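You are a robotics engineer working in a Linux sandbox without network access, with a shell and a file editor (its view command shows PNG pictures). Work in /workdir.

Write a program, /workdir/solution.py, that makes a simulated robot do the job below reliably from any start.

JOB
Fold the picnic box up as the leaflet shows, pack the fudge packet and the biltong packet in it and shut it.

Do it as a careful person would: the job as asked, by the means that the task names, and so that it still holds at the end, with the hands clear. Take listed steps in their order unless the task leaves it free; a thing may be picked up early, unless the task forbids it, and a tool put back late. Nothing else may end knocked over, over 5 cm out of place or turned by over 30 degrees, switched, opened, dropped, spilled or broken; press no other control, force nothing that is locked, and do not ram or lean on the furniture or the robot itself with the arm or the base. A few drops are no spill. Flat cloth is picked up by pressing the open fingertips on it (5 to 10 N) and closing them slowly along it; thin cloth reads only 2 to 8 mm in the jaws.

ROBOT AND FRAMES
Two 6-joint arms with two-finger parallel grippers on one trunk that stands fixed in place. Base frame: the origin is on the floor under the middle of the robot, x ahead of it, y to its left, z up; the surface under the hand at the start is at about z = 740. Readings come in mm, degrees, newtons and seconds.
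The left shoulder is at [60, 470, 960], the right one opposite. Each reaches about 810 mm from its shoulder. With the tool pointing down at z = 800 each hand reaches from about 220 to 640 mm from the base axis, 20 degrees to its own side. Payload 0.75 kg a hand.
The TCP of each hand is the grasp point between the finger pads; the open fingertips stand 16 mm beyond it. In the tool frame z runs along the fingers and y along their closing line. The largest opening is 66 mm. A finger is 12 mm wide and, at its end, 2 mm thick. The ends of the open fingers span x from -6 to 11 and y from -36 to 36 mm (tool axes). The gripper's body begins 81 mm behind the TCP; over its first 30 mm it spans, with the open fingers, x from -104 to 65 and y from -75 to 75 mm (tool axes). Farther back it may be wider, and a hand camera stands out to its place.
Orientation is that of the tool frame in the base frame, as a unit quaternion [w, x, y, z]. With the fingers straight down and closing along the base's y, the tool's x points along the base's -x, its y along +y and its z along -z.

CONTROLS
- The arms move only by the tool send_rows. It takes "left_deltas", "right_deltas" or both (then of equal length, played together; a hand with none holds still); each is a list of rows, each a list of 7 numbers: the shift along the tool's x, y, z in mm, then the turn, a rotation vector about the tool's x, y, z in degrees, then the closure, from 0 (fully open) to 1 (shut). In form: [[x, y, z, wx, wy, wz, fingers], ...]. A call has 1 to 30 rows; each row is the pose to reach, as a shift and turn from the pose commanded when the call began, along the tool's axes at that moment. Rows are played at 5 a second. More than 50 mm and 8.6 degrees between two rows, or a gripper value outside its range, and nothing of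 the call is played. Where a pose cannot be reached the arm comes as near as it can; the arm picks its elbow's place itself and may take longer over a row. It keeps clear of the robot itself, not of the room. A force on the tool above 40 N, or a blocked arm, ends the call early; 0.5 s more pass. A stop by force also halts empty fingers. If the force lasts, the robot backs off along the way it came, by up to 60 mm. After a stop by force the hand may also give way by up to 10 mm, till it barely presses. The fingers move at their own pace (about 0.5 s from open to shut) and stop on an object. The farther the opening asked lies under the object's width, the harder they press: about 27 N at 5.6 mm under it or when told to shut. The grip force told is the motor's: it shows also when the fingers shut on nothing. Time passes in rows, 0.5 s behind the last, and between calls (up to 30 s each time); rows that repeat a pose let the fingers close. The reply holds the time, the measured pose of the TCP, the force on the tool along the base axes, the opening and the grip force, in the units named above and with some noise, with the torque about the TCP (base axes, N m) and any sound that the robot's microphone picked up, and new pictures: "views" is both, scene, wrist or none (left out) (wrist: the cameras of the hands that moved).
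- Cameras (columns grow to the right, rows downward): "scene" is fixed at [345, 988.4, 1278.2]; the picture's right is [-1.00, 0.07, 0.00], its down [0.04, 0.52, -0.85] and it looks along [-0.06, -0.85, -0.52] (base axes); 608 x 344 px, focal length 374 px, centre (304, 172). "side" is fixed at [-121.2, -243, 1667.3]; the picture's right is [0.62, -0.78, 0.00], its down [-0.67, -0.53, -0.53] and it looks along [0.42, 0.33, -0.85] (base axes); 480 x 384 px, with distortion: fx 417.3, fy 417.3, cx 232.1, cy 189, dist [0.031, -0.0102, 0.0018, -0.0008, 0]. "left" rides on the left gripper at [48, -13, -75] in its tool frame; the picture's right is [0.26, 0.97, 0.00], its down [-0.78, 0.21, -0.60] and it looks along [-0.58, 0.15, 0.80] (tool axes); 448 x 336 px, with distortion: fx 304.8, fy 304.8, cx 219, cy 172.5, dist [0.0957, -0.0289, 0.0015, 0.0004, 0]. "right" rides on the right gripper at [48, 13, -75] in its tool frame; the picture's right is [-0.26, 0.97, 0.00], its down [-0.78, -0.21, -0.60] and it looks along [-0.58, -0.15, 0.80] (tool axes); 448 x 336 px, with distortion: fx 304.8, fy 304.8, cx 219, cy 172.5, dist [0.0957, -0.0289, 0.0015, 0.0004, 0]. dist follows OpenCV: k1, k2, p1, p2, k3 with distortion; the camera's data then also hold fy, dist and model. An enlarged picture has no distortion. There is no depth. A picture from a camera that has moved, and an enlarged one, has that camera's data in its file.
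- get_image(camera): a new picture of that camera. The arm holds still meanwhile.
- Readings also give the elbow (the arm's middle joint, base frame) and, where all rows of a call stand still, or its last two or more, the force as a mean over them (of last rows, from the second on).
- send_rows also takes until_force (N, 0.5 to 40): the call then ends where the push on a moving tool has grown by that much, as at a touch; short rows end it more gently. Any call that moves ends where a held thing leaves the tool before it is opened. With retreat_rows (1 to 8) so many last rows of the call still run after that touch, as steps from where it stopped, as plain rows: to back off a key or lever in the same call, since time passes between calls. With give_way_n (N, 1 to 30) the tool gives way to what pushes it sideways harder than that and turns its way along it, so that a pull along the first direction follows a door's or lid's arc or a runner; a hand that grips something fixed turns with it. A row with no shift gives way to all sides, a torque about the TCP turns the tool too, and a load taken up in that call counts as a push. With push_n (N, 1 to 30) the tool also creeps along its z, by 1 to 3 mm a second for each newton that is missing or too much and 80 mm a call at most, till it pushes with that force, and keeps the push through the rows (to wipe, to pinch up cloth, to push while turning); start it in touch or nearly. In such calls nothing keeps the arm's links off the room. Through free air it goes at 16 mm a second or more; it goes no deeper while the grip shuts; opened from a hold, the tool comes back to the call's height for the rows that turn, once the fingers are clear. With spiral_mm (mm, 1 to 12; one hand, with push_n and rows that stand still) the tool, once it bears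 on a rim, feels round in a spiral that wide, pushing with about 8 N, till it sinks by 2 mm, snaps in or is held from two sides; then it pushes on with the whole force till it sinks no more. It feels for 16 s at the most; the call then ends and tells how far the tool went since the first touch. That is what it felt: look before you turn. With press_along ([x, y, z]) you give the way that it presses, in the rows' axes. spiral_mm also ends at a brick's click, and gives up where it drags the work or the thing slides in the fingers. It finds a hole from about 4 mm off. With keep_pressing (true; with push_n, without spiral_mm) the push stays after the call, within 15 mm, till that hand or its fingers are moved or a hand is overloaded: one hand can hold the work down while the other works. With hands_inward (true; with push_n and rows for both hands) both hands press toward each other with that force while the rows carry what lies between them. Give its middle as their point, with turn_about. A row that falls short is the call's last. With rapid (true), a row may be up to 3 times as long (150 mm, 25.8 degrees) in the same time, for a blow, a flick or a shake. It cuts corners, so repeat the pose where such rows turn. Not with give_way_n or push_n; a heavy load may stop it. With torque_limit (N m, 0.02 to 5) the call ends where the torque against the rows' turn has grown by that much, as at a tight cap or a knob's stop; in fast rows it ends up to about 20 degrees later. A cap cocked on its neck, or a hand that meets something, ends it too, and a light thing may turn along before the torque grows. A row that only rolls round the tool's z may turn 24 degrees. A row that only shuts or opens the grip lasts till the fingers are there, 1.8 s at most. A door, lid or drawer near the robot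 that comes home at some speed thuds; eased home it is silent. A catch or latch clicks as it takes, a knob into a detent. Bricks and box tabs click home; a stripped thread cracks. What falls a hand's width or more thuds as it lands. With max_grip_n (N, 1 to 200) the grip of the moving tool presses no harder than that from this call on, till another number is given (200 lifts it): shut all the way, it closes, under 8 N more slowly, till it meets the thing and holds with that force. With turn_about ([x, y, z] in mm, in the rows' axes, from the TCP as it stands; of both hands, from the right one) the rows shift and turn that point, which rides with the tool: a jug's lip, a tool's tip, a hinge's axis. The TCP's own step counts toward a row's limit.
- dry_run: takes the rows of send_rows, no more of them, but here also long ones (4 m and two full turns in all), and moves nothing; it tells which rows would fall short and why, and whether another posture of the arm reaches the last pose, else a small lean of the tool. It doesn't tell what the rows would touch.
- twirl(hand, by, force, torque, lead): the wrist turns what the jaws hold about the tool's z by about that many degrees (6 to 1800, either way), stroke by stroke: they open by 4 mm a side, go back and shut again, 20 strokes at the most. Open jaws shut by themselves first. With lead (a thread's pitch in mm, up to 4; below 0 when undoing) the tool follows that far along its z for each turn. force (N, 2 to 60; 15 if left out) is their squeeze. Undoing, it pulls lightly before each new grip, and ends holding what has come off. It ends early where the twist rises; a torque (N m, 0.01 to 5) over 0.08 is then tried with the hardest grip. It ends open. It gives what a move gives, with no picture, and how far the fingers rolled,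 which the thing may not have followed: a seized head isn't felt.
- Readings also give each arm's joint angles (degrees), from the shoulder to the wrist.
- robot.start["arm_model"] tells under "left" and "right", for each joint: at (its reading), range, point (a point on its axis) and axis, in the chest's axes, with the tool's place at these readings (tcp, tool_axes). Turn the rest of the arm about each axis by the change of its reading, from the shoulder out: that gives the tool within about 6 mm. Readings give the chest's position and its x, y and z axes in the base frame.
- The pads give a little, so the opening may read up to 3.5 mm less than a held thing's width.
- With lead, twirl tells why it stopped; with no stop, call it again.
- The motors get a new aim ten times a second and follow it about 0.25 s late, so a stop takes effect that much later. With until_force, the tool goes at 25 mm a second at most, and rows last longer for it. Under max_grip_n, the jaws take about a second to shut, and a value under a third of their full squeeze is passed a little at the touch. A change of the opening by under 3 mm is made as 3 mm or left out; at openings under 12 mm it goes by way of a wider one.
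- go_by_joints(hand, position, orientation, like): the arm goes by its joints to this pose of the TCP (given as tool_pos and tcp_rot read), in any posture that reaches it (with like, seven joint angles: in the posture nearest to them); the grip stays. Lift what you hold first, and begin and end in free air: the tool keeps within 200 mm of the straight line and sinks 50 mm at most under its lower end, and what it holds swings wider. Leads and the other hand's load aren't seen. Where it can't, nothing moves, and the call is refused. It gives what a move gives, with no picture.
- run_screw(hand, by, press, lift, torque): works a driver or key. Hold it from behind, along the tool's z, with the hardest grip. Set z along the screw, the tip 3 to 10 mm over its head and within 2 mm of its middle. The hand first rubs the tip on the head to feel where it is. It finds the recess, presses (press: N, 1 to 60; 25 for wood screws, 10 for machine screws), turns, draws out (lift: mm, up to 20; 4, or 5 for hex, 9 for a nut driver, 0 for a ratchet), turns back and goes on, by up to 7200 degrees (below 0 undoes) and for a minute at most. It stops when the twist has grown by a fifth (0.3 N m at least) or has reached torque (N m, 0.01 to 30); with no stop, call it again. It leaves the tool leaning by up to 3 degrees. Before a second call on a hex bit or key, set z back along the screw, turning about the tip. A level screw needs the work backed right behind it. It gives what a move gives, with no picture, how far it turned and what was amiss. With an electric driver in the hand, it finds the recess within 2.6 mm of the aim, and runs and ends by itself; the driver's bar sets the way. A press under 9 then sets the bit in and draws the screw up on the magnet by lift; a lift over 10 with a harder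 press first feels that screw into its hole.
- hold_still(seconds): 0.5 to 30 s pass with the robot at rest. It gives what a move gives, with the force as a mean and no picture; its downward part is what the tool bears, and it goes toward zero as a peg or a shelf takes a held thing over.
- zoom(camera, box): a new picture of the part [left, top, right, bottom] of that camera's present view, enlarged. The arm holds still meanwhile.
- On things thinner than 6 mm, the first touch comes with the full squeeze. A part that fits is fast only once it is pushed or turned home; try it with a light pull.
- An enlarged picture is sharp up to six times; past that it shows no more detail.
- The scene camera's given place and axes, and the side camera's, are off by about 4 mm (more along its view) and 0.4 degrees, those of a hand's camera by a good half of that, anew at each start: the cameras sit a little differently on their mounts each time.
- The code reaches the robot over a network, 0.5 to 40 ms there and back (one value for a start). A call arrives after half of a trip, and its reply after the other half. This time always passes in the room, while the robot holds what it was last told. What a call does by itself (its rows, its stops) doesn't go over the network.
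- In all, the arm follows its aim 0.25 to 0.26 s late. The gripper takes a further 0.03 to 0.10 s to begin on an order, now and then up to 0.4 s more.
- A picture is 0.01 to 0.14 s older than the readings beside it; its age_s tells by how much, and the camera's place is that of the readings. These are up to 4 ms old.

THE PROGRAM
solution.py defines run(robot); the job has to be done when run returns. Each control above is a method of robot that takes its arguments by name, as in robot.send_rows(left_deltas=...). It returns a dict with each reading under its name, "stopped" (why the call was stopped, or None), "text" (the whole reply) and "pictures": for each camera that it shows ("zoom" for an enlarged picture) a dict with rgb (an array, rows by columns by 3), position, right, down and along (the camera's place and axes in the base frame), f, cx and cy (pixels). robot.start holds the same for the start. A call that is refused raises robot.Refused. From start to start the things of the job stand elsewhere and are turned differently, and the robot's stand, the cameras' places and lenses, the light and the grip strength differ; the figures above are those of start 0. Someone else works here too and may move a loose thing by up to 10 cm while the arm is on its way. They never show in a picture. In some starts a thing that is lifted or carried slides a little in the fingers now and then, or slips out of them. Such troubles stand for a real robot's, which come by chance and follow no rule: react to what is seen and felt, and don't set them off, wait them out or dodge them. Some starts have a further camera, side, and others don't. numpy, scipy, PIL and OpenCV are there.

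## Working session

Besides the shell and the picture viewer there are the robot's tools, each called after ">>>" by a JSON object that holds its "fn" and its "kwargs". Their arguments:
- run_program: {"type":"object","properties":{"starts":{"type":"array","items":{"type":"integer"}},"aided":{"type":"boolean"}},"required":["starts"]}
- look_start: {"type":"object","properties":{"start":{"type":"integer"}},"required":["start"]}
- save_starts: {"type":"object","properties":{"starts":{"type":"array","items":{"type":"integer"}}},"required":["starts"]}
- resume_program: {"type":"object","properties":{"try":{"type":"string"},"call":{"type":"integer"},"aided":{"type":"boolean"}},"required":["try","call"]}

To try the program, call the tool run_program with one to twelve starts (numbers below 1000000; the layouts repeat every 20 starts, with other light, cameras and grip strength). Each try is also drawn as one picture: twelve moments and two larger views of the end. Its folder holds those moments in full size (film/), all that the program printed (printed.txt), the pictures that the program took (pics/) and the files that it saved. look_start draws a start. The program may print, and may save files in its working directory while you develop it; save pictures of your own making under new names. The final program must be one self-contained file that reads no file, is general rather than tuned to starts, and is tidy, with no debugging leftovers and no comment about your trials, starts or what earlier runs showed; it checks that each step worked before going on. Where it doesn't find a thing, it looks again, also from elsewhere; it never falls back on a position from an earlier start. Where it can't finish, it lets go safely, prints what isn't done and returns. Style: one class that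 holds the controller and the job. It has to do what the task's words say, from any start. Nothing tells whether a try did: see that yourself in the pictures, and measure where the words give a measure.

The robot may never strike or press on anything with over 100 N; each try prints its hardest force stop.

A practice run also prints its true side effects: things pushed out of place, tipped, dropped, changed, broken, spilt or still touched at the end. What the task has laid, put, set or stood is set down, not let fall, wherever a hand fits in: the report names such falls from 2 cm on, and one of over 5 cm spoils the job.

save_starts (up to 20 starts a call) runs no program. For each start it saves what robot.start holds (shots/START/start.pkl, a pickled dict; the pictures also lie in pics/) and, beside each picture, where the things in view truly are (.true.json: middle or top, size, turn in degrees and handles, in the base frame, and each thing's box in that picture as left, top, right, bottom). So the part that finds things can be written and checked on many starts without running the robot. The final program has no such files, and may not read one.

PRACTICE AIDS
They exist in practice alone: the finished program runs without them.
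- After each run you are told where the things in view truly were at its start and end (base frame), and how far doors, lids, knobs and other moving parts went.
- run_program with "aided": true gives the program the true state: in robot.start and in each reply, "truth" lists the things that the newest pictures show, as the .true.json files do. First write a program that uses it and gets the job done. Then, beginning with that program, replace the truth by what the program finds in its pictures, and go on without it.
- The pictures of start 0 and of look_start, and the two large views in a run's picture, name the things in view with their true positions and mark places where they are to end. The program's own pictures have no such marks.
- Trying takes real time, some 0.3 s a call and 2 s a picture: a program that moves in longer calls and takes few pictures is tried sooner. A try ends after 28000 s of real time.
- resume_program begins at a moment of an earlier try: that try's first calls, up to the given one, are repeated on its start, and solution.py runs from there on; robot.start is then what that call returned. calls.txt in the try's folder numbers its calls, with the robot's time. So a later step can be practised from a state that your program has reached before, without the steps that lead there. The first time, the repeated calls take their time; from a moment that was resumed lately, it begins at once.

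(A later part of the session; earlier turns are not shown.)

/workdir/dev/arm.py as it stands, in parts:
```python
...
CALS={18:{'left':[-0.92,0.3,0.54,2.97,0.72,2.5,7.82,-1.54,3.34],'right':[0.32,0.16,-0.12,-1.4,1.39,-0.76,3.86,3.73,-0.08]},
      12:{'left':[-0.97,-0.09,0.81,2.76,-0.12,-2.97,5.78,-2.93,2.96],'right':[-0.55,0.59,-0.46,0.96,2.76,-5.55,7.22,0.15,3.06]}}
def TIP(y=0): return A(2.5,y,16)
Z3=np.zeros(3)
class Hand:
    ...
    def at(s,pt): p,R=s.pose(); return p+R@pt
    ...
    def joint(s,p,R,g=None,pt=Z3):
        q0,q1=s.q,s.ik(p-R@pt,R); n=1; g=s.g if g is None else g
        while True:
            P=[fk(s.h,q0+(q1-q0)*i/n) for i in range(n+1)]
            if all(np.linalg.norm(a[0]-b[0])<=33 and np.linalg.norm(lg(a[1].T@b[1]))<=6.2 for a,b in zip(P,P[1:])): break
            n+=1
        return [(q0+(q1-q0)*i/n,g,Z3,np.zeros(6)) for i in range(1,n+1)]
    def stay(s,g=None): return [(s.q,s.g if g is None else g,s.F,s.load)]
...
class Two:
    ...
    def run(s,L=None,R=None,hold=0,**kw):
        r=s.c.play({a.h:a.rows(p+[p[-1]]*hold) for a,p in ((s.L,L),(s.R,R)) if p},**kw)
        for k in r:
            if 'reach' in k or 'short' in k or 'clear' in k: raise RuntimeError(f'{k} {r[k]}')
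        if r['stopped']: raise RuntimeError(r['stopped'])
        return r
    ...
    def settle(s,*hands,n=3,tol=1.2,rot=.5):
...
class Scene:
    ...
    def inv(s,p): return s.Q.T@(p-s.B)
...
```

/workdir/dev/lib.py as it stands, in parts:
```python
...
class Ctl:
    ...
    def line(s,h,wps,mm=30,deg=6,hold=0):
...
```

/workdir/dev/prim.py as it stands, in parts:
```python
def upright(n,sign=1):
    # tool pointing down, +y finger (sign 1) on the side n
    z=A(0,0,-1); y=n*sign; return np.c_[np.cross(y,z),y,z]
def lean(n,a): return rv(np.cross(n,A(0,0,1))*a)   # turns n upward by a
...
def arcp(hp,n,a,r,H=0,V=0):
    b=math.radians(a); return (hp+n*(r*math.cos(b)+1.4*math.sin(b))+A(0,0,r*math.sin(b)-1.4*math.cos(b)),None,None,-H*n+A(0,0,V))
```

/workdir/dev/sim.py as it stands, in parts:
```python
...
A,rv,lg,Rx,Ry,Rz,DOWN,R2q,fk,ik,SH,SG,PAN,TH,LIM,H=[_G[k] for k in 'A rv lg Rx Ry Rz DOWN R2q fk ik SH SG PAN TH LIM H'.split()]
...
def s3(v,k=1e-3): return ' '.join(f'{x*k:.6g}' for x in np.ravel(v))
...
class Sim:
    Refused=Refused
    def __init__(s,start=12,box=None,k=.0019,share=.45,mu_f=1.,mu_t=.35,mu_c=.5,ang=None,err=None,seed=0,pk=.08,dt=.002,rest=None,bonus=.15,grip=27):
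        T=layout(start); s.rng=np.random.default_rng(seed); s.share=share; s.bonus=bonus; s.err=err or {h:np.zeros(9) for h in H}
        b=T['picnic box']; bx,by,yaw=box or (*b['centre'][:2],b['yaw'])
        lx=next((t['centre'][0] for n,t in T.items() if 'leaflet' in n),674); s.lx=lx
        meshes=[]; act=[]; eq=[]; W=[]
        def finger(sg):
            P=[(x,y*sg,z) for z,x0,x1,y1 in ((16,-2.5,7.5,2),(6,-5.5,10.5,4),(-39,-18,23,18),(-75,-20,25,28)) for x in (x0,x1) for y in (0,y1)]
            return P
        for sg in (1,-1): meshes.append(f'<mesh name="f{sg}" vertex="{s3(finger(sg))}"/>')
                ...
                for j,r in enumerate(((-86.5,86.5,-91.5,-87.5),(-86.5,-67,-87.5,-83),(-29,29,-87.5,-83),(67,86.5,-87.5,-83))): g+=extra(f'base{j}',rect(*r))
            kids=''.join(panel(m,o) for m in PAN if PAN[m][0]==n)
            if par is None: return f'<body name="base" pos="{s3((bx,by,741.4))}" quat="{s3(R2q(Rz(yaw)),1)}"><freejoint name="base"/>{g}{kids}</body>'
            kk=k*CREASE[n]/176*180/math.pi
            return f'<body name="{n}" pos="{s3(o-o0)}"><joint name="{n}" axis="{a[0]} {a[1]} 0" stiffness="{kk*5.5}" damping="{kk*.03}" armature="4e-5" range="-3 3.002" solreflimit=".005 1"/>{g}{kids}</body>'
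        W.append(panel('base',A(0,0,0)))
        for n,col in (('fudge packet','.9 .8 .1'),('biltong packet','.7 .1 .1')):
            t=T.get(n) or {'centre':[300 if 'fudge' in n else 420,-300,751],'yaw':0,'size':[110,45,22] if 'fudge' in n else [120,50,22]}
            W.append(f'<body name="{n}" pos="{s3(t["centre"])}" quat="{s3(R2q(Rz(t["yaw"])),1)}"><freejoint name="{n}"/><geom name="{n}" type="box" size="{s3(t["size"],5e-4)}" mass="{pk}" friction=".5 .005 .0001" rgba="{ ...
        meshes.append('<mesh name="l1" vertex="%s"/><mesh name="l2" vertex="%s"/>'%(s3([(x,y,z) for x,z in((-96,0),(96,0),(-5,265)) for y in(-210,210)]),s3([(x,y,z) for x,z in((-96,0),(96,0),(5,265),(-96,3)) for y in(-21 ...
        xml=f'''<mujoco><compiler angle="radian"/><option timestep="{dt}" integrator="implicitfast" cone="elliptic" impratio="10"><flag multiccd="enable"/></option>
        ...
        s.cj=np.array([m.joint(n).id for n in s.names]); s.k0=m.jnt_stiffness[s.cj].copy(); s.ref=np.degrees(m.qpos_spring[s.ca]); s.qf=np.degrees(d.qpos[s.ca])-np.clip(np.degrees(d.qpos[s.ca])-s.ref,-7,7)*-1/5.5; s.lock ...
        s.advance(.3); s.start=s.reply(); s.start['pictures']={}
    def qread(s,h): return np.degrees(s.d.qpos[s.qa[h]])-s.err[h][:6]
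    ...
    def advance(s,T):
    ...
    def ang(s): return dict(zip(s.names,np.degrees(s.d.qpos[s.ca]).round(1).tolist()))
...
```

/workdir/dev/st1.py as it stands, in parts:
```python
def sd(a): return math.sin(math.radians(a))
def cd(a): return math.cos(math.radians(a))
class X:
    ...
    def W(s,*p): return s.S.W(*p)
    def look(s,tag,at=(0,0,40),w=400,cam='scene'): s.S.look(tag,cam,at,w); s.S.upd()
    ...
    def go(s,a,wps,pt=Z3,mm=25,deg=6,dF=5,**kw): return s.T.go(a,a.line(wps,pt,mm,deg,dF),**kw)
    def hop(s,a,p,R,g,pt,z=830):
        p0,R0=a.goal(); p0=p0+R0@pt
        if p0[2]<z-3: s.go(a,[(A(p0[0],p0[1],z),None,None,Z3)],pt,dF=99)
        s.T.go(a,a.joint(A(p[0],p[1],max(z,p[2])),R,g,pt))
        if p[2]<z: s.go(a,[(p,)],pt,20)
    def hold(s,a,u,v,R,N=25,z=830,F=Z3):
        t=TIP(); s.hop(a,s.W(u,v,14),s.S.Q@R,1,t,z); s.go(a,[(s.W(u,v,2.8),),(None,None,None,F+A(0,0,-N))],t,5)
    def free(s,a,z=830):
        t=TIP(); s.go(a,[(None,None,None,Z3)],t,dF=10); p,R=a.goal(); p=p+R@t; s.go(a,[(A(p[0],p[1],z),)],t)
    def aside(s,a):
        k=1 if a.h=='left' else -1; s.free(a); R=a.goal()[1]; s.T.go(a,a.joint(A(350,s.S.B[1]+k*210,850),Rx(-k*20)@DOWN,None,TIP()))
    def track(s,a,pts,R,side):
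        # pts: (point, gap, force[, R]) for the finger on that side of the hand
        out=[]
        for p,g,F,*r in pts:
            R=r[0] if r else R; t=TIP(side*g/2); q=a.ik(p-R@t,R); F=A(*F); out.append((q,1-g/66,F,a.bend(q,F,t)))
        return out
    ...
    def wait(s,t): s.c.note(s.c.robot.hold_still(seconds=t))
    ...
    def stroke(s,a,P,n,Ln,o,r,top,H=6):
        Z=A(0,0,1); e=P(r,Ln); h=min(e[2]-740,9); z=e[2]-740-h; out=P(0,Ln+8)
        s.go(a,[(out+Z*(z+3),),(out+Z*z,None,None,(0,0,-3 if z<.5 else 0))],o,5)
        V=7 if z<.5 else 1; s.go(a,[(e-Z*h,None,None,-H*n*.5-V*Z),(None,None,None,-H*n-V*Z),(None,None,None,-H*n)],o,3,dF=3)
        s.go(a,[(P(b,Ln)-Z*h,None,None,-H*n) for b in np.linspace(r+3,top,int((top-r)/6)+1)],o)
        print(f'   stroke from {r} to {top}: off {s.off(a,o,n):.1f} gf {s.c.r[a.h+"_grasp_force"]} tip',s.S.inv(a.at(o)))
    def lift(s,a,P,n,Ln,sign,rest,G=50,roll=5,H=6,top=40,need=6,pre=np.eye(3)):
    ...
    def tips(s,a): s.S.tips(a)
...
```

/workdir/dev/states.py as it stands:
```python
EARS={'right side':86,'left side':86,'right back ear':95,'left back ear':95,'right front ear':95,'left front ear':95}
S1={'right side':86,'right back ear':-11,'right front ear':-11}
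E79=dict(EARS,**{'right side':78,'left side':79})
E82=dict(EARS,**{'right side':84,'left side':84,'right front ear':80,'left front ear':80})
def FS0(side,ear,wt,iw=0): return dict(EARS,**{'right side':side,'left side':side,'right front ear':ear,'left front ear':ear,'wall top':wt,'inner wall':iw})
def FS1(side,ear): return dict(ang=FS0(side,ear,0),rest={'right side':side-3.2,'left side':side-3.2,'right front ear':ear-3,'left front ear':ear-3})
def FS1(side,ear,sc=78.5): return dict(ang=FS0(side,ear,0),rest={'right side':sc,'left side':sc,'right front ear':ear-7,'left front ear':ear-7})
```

View /workdir/dev/m.png

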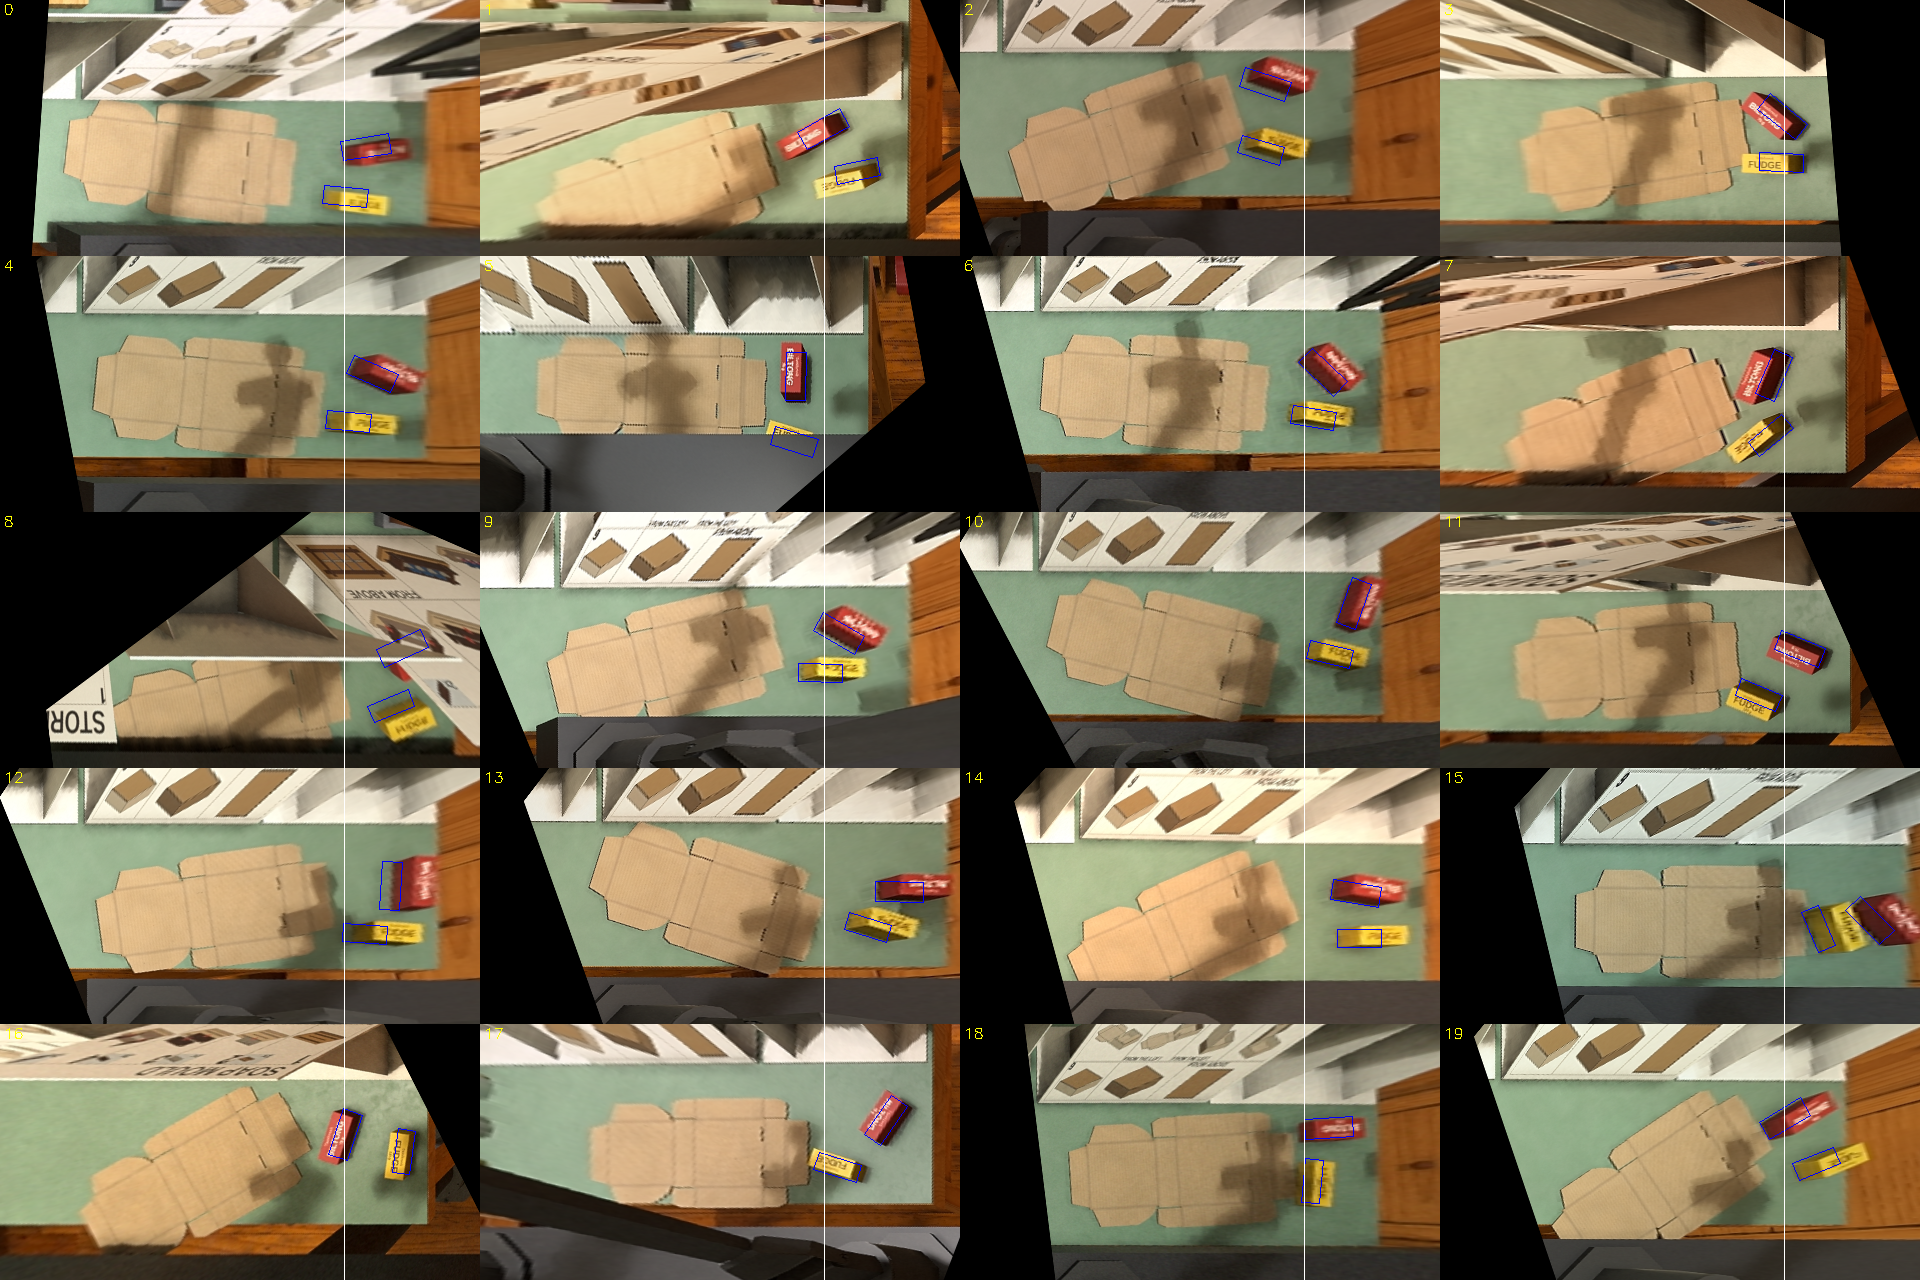

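```bash
cd /workdir; python3 - <<'E'
s=open('dev/sim.py').read()
s=s.replace("bonus=.15,grip=27):","bonus=.15,grip=27,locked=False,packed=False):")
s=s.replace("""            W.append(f'<body name="{n}" pos="{s3(t["centre"])}\"""","""            if packed: t=dict(t,centre=A(bx,by,754)+Rz(yaw)@A(-32 if 'fudge' in n else 30,3,0),yaw=yaw+90)
            W.append(f'<body name="{n}" pos="{s3(t["centre"])}\"""")
s=s.replace('mass="{pk}"','mass="{.125 if "fudge" in n else .07}"')
s=s.replace("        s.advance(.3); s.start=","        if locked: d.eq_active[2:5]=1\n        s.advance(.3); s.start=")
open('dev/sim.py','w').write(s)
open('dev/states.py','a').write('''
def TRAY(packed=True,**rest):
    a={'right side':91.3,'left side':91.3,'right back ear':102,'left back ear':96,'right front ear':90,'left front ear':90,'front wall':90,'wall top':90,'inner wall':90}
    r={'right side':90,'left side':90,'right back ear':95,'left back ear':90,'front wall':50,'wall top':48,'inner wall':55}
    for k,v in rest.items(): a[k.replace('_',' ')]=v; r[k.replace('_',' ')]=max(v-7,0)
    return dict(ang=a,rest=r,locked=True,packed=packed,mu_f=.9,mu_c=.9,grip=22)
''')
E
cat > dev/st4.py <<'E'
class X(X):
    def chain(s,b,l,along,out=0,u=0):
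        # point on the lid: along from its crease, out from its outer face
        t=b+l; return s.W(u,91.7+53*cd(b)+along*cd(t)+(out+1.4)*sd(t),1.4+53*sd(b)+along*sd(t)-(out+1.4)*cd(t))
    def backstop(s):
        R=s.R; s.hop(R,s.W(0,-104,25),s.S.Q@Rx(35)@DOWN,1,TIP()); s.go(R,[(s.W(0,-95.5,25),)],TIP(),6)
    def lidtool(s,el): return s.S.Q@Rx(el-90)@Rz(s.lz)@DOWN
    lz=90
    def raise_lid(s,end):
        # from its rest angle, by the outer face
        L=s.L; Q=s.S.Q; n=Q@A(0,1,0); Z=A(0,0,1)
    def back(s):
        L,R=s.L,s.R; Q=s.S.Q; n=Q@A(0,1,0); Z=A(0,0,1); U=upright(n,-1); lk=lambda t:s.look(t,(0,150,80),600); V=lambda a:lean(n,-a)@U
        s.backstop(); P=lambda b,r:arcp(s.W(0,91.7,1.4),n,b,r)[0]
        rest=lambda:s.ang('back wall')+s.ang('lid')*.8+s.ang('lid flap')*.16
        r0=s.lift(L,P,n,269.8,-1,rest,top=34,need=2,H=4,roll=15)[0]
        o=TIP(-25); s.go(L,[(P(0,282)+Z*3,V(28)),(P(0,270-.4*270*sd(r0))+Z*2,None,None,-1.5*n)],o,8)
        s.go(L,[(P(b,r),V(a),None,Z3) for b,r,a in ((r0+4,258,35),(20,250,50),(35,240,60),(55,225,65),(75,205,70),(92,190,70))],o,22); lk('upright'); s.wait(1)
        s.go(L,[(P(b,r),V(a)) for b,r,a in ((70,215,70),(50,245,70),(30,262,60),(25,300,50))],o,30); lk('rest')
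    def wing(s,k,top=170,t=3,H=6):
        name='right lid wing' if k>0 else 'left lid wing'; L=s.L; Q=s.S.Q; n=Q@A(k,0,0)
        P=lambda b,r:arcp(s.W(82.2*k,245,1.4),n,b,r)[0]; s.flap(L,P,n,-k,44.5,name,top,t,H,G=58 if k>0 else 66,roll=4 if k>0 else 2)
    def flap(s,L,P,n,sign,Ln,name,top,t,H,G,roll):
        N=lambda b:-n*sd(b)+A(0,0,cd(b)); at=s.S.inv(P(0,0)); lk=lambda t:s.look(t,at,300)
        r,o,Rh=s.lift(L,P,n,Ln,sign,lambda:s.ang(name),G=G,roll=roll,H=H); s.stroke(L,P,n,Ln,o,r,60)
        s.T.go(L,s.track(L,[(P(b,Ln-r),g,-H*n) for g,b,r,H in ((50,72,8,5),(42,85,11,4),(34,100,11,4),(26,112,11,4))]+[(P(b,Ln-10),g,F*N(b)) for b,g,F in ((122,20,4.5),(133,14,5),(143,12,6),(153,12,7),(163,12,8),(170,12,10)) if b<=top],Rh,sign))
        s.wait(t); lk(f'over {top}'); s.tips(L)
        s.T.go(L,s.track(L,[(P(b,Ln-10),g,F*N(b)) for b,g,F in ((155,12,5),(138,14,2),(120,26,1),(105,34,0),(90,42,0),(75,44,0),(62,44,0)) if top>b>top*.5],Rh,sign))
        p=L.at(TIP(sign*22)); s.go(L,[(A(p[0],p[1],830),)],TIP(sign*22)); lk(name)
    def lidfolds(s,v=200):
        L,R=s.L,s.R; Q=s.S.Q; t=TIP(); r0=s.ang('back wall'); n=Q@A(0,1,0); Rh=Q@Rx(35)@Rz(s.hz)@DOWN
        P=lambda b:arcp(s.W(0,91.7,1.4),n,b,v-91.7)[0]-A(0,0,2.8)*0
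        s.hop(R,P(r0+14)+A(0,0,6),Rh,1,t,850); s.go(R,[(P(b)+A(0,0,2.8),) for b in np.linspace(r0,0,6)]+[(None,None,None,(0,0,-18))],t,12); s.look('held',(0,150,40),500)
        s.wing(1); s.wing(-1)
        P=lambda b,r:arcp(s.W(0,318.1,1.4),n,b,r)[0]; s.flap(L,P,n,-1,43.4,'lid flap',122,2,6,50,8)
        s.aside(L); s.free(R,870); s.look('folded',(0,150,40),600)
    hz=90
E
cat > dev/e29.py <<'E'
def main(c,robot):
    x=X(c,CALS[12]); L,R=x.L,x.R
    if globals().get('LOCAL'): VIEW.update(az=175,el=20)
    x.back(); x.aside(L); x.lidfolds()
E
dev/loc "12,box=(375,-50,0),**TRAY()" dev/prim.py dev/st1.py dev/st2.py dev/st3.py dev/st4.py dev/e29.py
```

```text
2.2s real, 12s sim, peak 14 {'base|fudge packet': 1.2, 'base|biltong packet': 0.7}
near {}Traceback (most recent call last):
  File "<string>", line 9, in go
  File "<string>", line 33, in line
  File "<string>", line 17, in ik
ValueError: left joint limit [-20.8  12.1 122.7 -21.3  41.7 174.8] at [372.5 299.5 835.7]
```

View /workdir/dev/m.png

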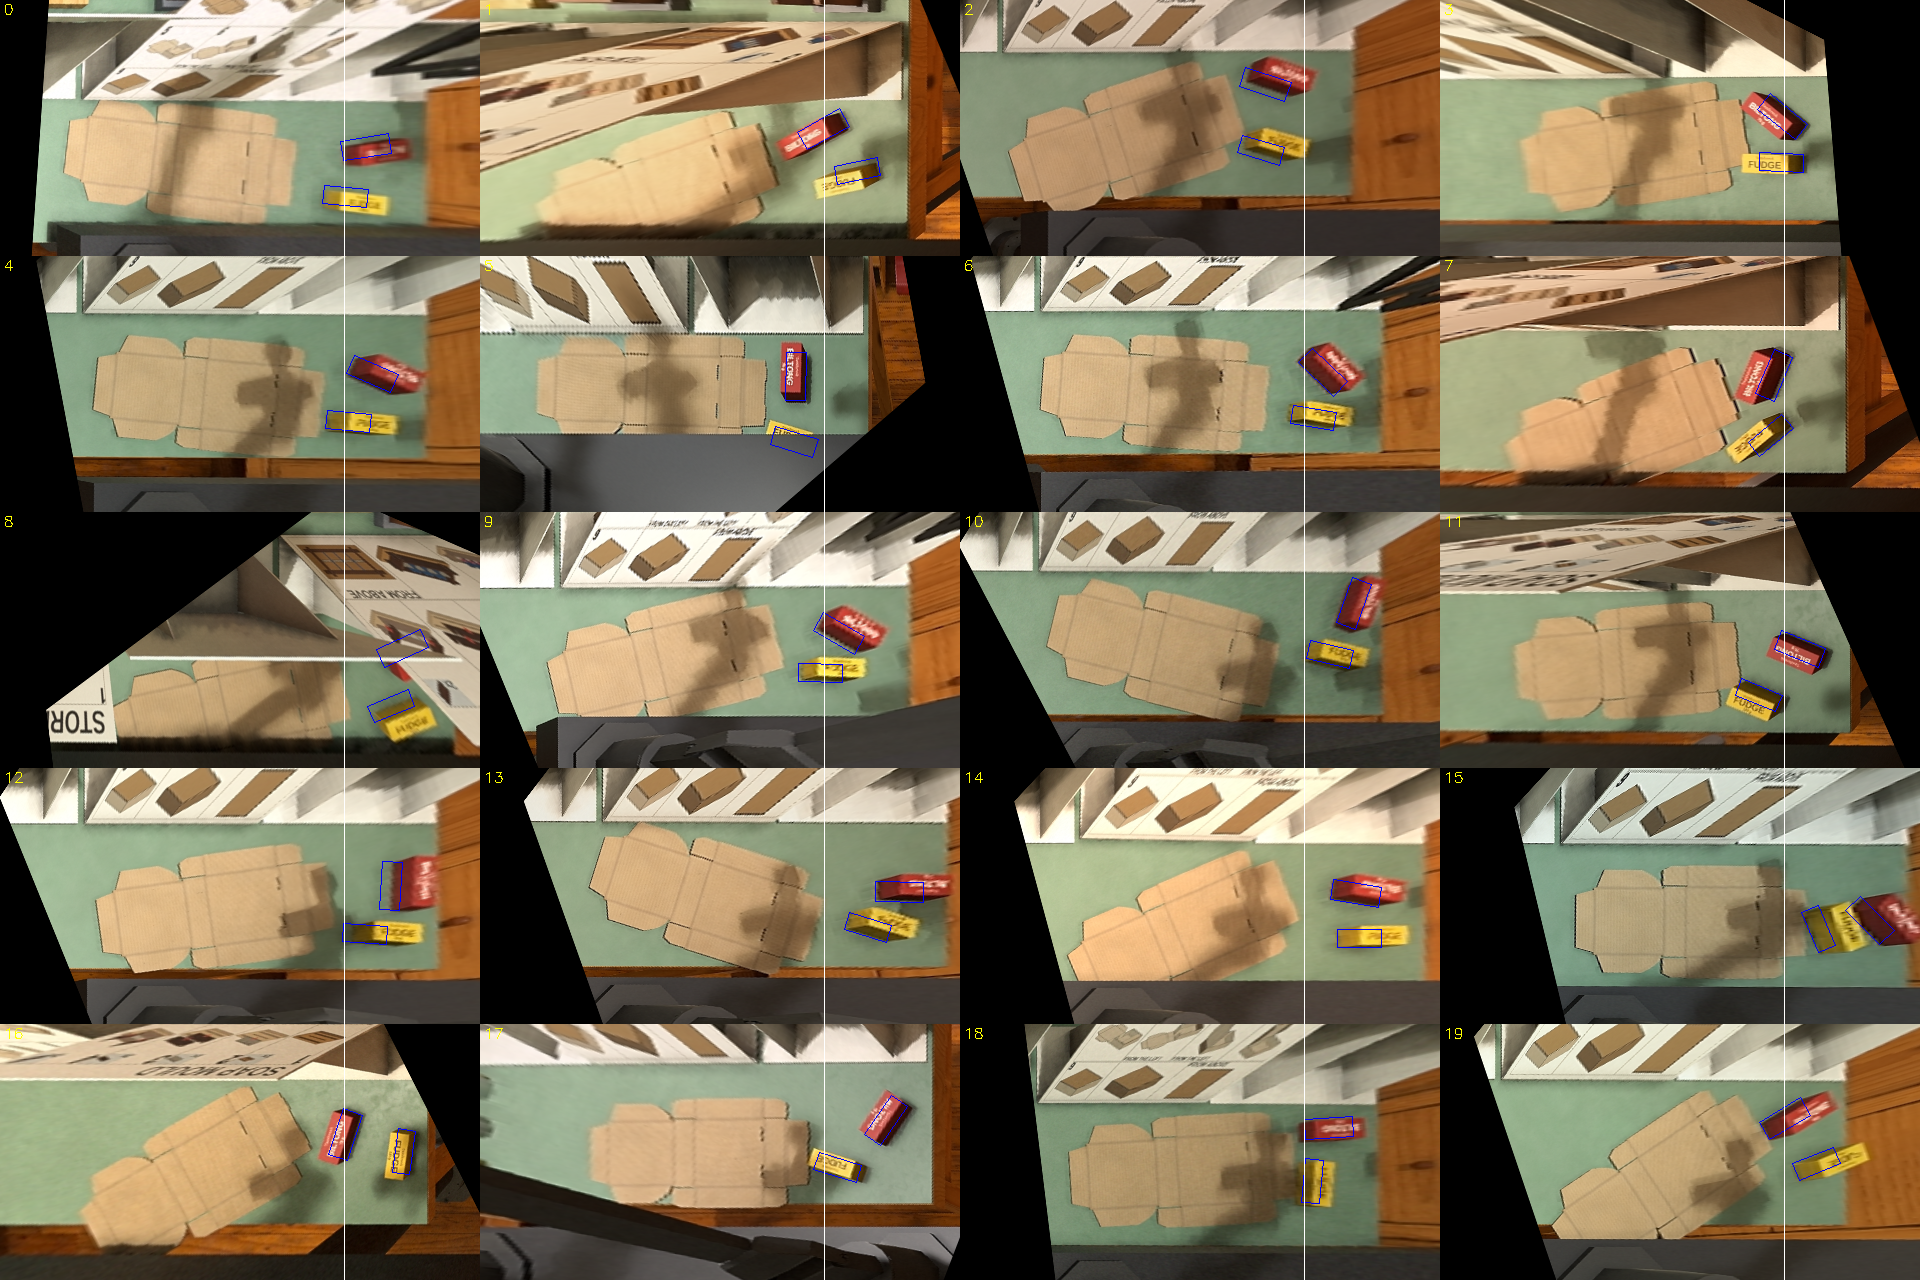

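```bash
cd /workdir; sed -i 's/Z=A(0,0,1); U=upright(n,-1); lk=lambda t:s.look(t,(0,150,80),600)/Z=A(0,0,1); U=upright(n,1); lk=lambda t:s.look(t,(0,150,80),600)/; s/r0=s.lift(L,P,n,269.8,-1,/r0=s.lift(L,P,n,269.8,1,/; s/o=TIP(-25); s.go(L,\[(P(0,282)/o=TIP(25); s.go(L,[(P(0,282)/; s/s.flap(L,P,n,-1,43.4/s.flap(L,P,n,1,43.4/' dev/st4.py; dev/loc "12,box=(375,-50,0),**TRAY()" dev/prim.py dev/st1.py dev/st2.py dev/st3.py dev/st4.py dev/e29.py
```

```text
   stroke from 0.0 to 34: off -9.5 gf 0.0 tip [ -2.9 306.6 153.5]
[10] lift t=18.58 rs:91 ls:91 rbe:102 lbe:96 rfe:90 lfe:90 fw:89 wt:90 iw:90 lf:1 [376.2, -51.8, 741.4] -0.1 0
   stroke from 0.44800000000000006 to 34: off -8.4 gf 0.2 tip [ -2.9 307.7 150.9]
[15] lift t=28.78 rs:91 ls:91 rbe:102 lbe:96 rfe:90 lfe:90 fw:89 wt:90 iw:90 l:1 lf:1 [376.8, -52.4, 741.4] 0.1 0
   stroke from 1.1680000000000001 to 34: off -8.5 gf 0.2 tip [ -2.3 307.7 147.5]
[20] lift t=38.98 rs:91 ls:91 rbe:102 lbe:96 rfe:90 lfe:90 fw:89 wt:90 iw:90 l:2 lf:1 [376.9, -52.4, 741.4] 0.1 0
   stroke from 1.7280000000000002 to 34: off -8.5 gf 0.2 tip [ -2.1 307.7 144.9]
[25] lift t=49.18 rs:91 ls:91 rbe:102 lbe:96 rfe:90 lfe:90 fw:89 wt:90 iw:90 l:2 lf:1 [376.9, -52.3, 741.4] 0.1 0
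[28] upright t=55.18 rs:91 ls:91 rbe:102 lbe:96 rfe:90 lfe:90 fw:89 wt:90 iw:90 bw:10 l:97 lf:1 [377.6, -52.1, 741.4] -0.3 0
[31] rest t=58.88 rs:91 ls:91 rbe:102 lbe:96 rfe:90 lfe:90 fw:89 wt:90 iw:90 l:38 lf:1 [377.5, -52.0, 741.4] -0.2 0
21.4s real, 69s sim, peak 51 {'base|fudge packet': 4.8, 'base|biltong packet': 2.5, 'left rail|right mount': 20.4, 'left rail|lid flap': 13.6}
near {'left rail|lid flap': (0, 37), 'left rail|right mount': (0, 37)}Traceback (most recent call last):
  File "<string>", line 9, in go
  File "<string>", line 33, in line
  File "<string>", line 17, in ik
ValueError: right joint limit [ 57.4  69.2  37.4  25.4  45.7 -45.9] at [378.3 140.9 760.7]
```

```bash
cd /workdir; cat > dev/st4.py <<'E'
class X(X):
    def chain(s,b,l,along,out=0,u=0):
        # point on the lid: along from its crease, out from its middle plane
        t=b+l; return s.W(u,91.7+53*cd(b)+along*cd(t)+out*sd(t),1.4+53*sd(b)+along*sd(t)-out*cd(t))
    def dirn(s,t): return s.S.Q@A(0,cd(t),sd(t))
    def tool(s,el): return s.S.Q@Rx(el-90)@DOWN
    def back(s,held=False,fold=130):
        L,R=s.L,s.R; Q=s.S.Q; n=Q@A(0,1,0); Z=A(0,0,1); lk=lambda t:s.look(t,(0,200,90),600)
        if not held: s.hold(R,0,58,Rx(33)@DOWN,18)
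        P=lambda b,r:arcp(s.W(0,144.7,1.4),n,b,r)[0]
        rest=lambda:s.ang('back wall')*1.24+s.ang('lid')+s.ang('lid flap')*.2
        r0=s.lift(L,P,n,216.8,1,rest,top=42,need=1.6,H=4,roll=15)[0]
        o=TIP(25); T=s.tool; s.go(L,[(P(0,229)+Z*3,T(62)),(P(0,217-.45*217*sd(r0))+Z*2,None,None,-1.5*n)],o,8)
        s.go(L,[(P(b,r),T(a),None,Z3) for b,r,a in ((r0+3,208,55),(14,204,48),(24,198,42),(36,190,38))],o,14); lk('scooped')
        s.T.go(L,s.track(L,[(P(36,190),g,Z3) for g in (38,26,14,4,0,0,0)],T(38),1)); lk('gripped'); s.tips(L)
        def pose(b,l,f,F=0): return (s.chain(b,l,173.4)+s.dirn(b+l+f)*16,T(b+l+f),None,s.dirn(b+l)*F)
        s.go(L,[pose(0,37,0),pose(10,32,0,4),pose(25,22,0,5),pose(45,10,0,4),pose(70,4,0,3),pose(90,0,0,2)],TIP(),22); s.wait(1); lk('back up')
        s.go(L,[pose(60,5,35),pose(35,8,75),pose(12,5,fold-25),pose(8,4,fold)],TIP(),25); s.wait(2); lk('flap')
        s.go(L,[pose(20,6,95),pose(33,10,66)],TIP(),25); s.T.go(L,L.stay(.5)*2); s.go(L,[(pose(33,10,66)[0]+s.dirn(109)*55,)],TIP()); lk('rest')
    def wing(s,k,top=170,t=3,H=6):
        name='right lid wing' if k>0 else 'left lid wing'; L=s.L; Q=s.S.Q; n=Q@A(k,0,0); sign=-k; Ln=44.5
        P=lambda b,r:arcp(s.W(82.2*k,245,1.4),n,b,r)[0]; N=lambda b:-n*sd(b)+A(0,0,cd(b)); at=s.S.inv(P(0,0)); lk=lambda t:s.look(t,at,300)
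        r,o,Rh=s.lift(L,P,n,Ln,sign,lambda:s.ang(name),G=50 if k>0 else 63,roll=4 if k>0 else 2,H=H); s.stroke(L,P,n,Ln,o,r,60)
        s.T.go(L,s.track(L,[(P(b,Ln-r),g,-H*n) for g,b,r,H in ((50,72,8,5),(42,85,11,4),(34,100,11,4),(26,112,11,4))]+[(P(b,Ln-10),g,F*N(b)) for b,g,F in ((122,20,4.5),(133,14,5),(143,14,6),(153,14,7),(163,14,8),(170,14,10)) if b<=top],Rh,sign))
        s.wait(t); lk(f'over {top}'); s.tips(L)
        s.T.go(L,s.track(L,[(P(b,Ln-10),g,F*N(b)) for b,g,F in ((155,14,5),(138,14,2),(120,26,1),(105,34,0),(90,38,0),(75,40,0))],Rh,sign))
        p=L.at(TIP(sign*20)); s.go(L,[(A(p[0],p[1],830),)],TIP(sign*20)); lk(name)
    def flatten(s,v=200):
        R=s.R; Q=s.S.Q; t=TIP(); b,l=s.ang('back wall'),s.ang('lid'); Rh=Q@Rx(35)@Rz(-90)@DOWN; a=v-144.7
        s.hop(R,s.chain(b,l,a,-22),Rh,1,t,880); s.go(R,[(s.chain(b*f,l*f,a,-1.4),) for f in np.linspace(1,0,6)]+[(None,None,None,(0,0,-18))],t,12); s.look('held',(0,150,40),500)
    def away(s,a,z=880):
        k=1 if a.h=='left' else -1; s.free(a,z); s.T.go(a,a.joint(s.W(0,470 if k>0 else -200,z-740),Rx(-k*25)@DOWN,None,TIP()))
    def slide(s,x,y,yaw=0):
        R=s.R; p=A(0,-88,24); U=lambda Q:Q@Rx(6)@DOWN
        s.hop(R,s.W(*p),U(s.S.Q),1-36/66,TIP()); s.T.go(R,R.stay(1)*3)
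        s.go(R,[(A(x,y,740)+Rz(yaw)@p,U(Rz(yaw)))],TIP(),14,3); s.T.settle(R); s.T.go(R,R.stay(.5)*2); s.free(R,840); s.look('slid',(0,50,40),600)
    def close(s,al=24,l0=48):
        L,R=s.L,s.R; Q=s.S.Q; T=s.tool; t=TIP(); lk=lambda t:s.look(t,(0,30,90),560); v=Q@A(0,1,0)
        s.hop(R,s.W(0,-106,30),T(135),1,t,850); s.go(R,[(s.W(0,-94.5,30),)],t,6)
        s.hop(L,s.W(0,345,42),T(30),1,t,850); s.go(L,[(s.W(0,290,42),)],t); lk('under')
        s.go(L,[(s.chain(b,l,a,2.5),T(e)) for b,l,a,e in ((30,8,160,25),(45,12,140,20),(62,15,105,20),(80,15,60,22),(90,12,25,25))],t,22); lk('up')
        s.go(L,[(s.chain(91,l,a,2.5),T(e),None,-v*F) for l,a,e,F in ((15,l0,28,1),(30,l0,32,1.5),(45,l0,40,2),(56,l0,46,2),(90-al,l0,52,1))],t,8); lk('ajar')
        p=lambda f,z:s.W(0,91.7-f,54.4+z)
        s.go(R,[(p(215,-20),),(p(215,26),T(145)),(p(185,28),),(p(166,26),)],t,12); lk('tucked')
        s.T.run(L=L.line([(s.chain(90,83,l0,2),T(56))],t,2.6),R=R.line([(p(167,13),)],t,2.2)); lk('in')
        s.go(R,[(p(200,16),),(p(200,70),),(p(140,70),T(120))],t,16); lk('free')
        s.go(R,[(p(140,20),),(p(140,-1),None,None,(0,0,-3))],t,8); lk('pressed')
        s.free(L,880); s.free(R,880); s.wait(3); lk('shut')
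E
cat > dev/e29.py <<'E'
def main(c,robot):
    x=X(c,CALS[12]); L,R=x.L,x.R
    if globals().get('LOCAL'): VIEW.update(az=175,el=20)
    x.back(); x.away(L,980); x.away(R); x.look('end',(0,200,90),600)
E
cat > dev/e30.py <<'E'
def main(c,robot):
    x=X(c,CALS[12]); L,R=x.L,x.R
    if globals().get('LOCAL'): VIEW.update(az=175,el=20)
    x.away(L,980); x.slide(375,-70); x.flatten(); x.wing(1); x.wing(-1); x.away(L); x.away(R); x.look('rest',(0,200,90),600); x.close()
E
dev/loc "12,box=(345,85,0),**TRAY(False)" dev/prim.py dev/st1.py dev/st2.py dev/st3.py dev/st4.py dev/e29.py | sed 's/rs:9.*iw:[0-9]*//'
```

```text
   stroke from 0.21999999999999997 to 42: off -3.0 gf 0.9 tip [  1.7 303.8 146.8]
[10] lift t=18.78  l:6 lf:1 [346.4, 80.8, 741.3] 0.7 0
[13] scooped t=23.18  bw:5 l:30 lf:2 [346.7, 79.9, 741.3] 0.9 0
[15] gripped t=25.08  bw:5 l:29 lf:4 [346.7, 79.9, 741.3] 0.9 0
    left +y [  1.7 299.8 111.1] -y [  1.7 299.  112.1] F [-10.   -3.5   9.2] T [ 180.3 -110.8  150. ] gap 1.3 gf 6.2 dq [ 0.   0.1 -0.1 -0.1  0.2  0. ]
[18] back up t=29.78  bw:72 l:24 lf:-6 [343.8, 82.7, 741.3] 0.2 0
[21] flap t=35.68  bw:3 l:10 lf:128 [343.2, 83.9, 741.3] 0.3 0
[25] rest t=39.58  bw:22 l:9 lf:66 [343.2, 84.0, 741.3] 0.6 0
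[32] end t=48.78  bw:19 l:9 lf:66 [343.0, 86.9, 741.4] 0.9 0
11.5s real, 49s sim, peak 27 {}
near {}
```

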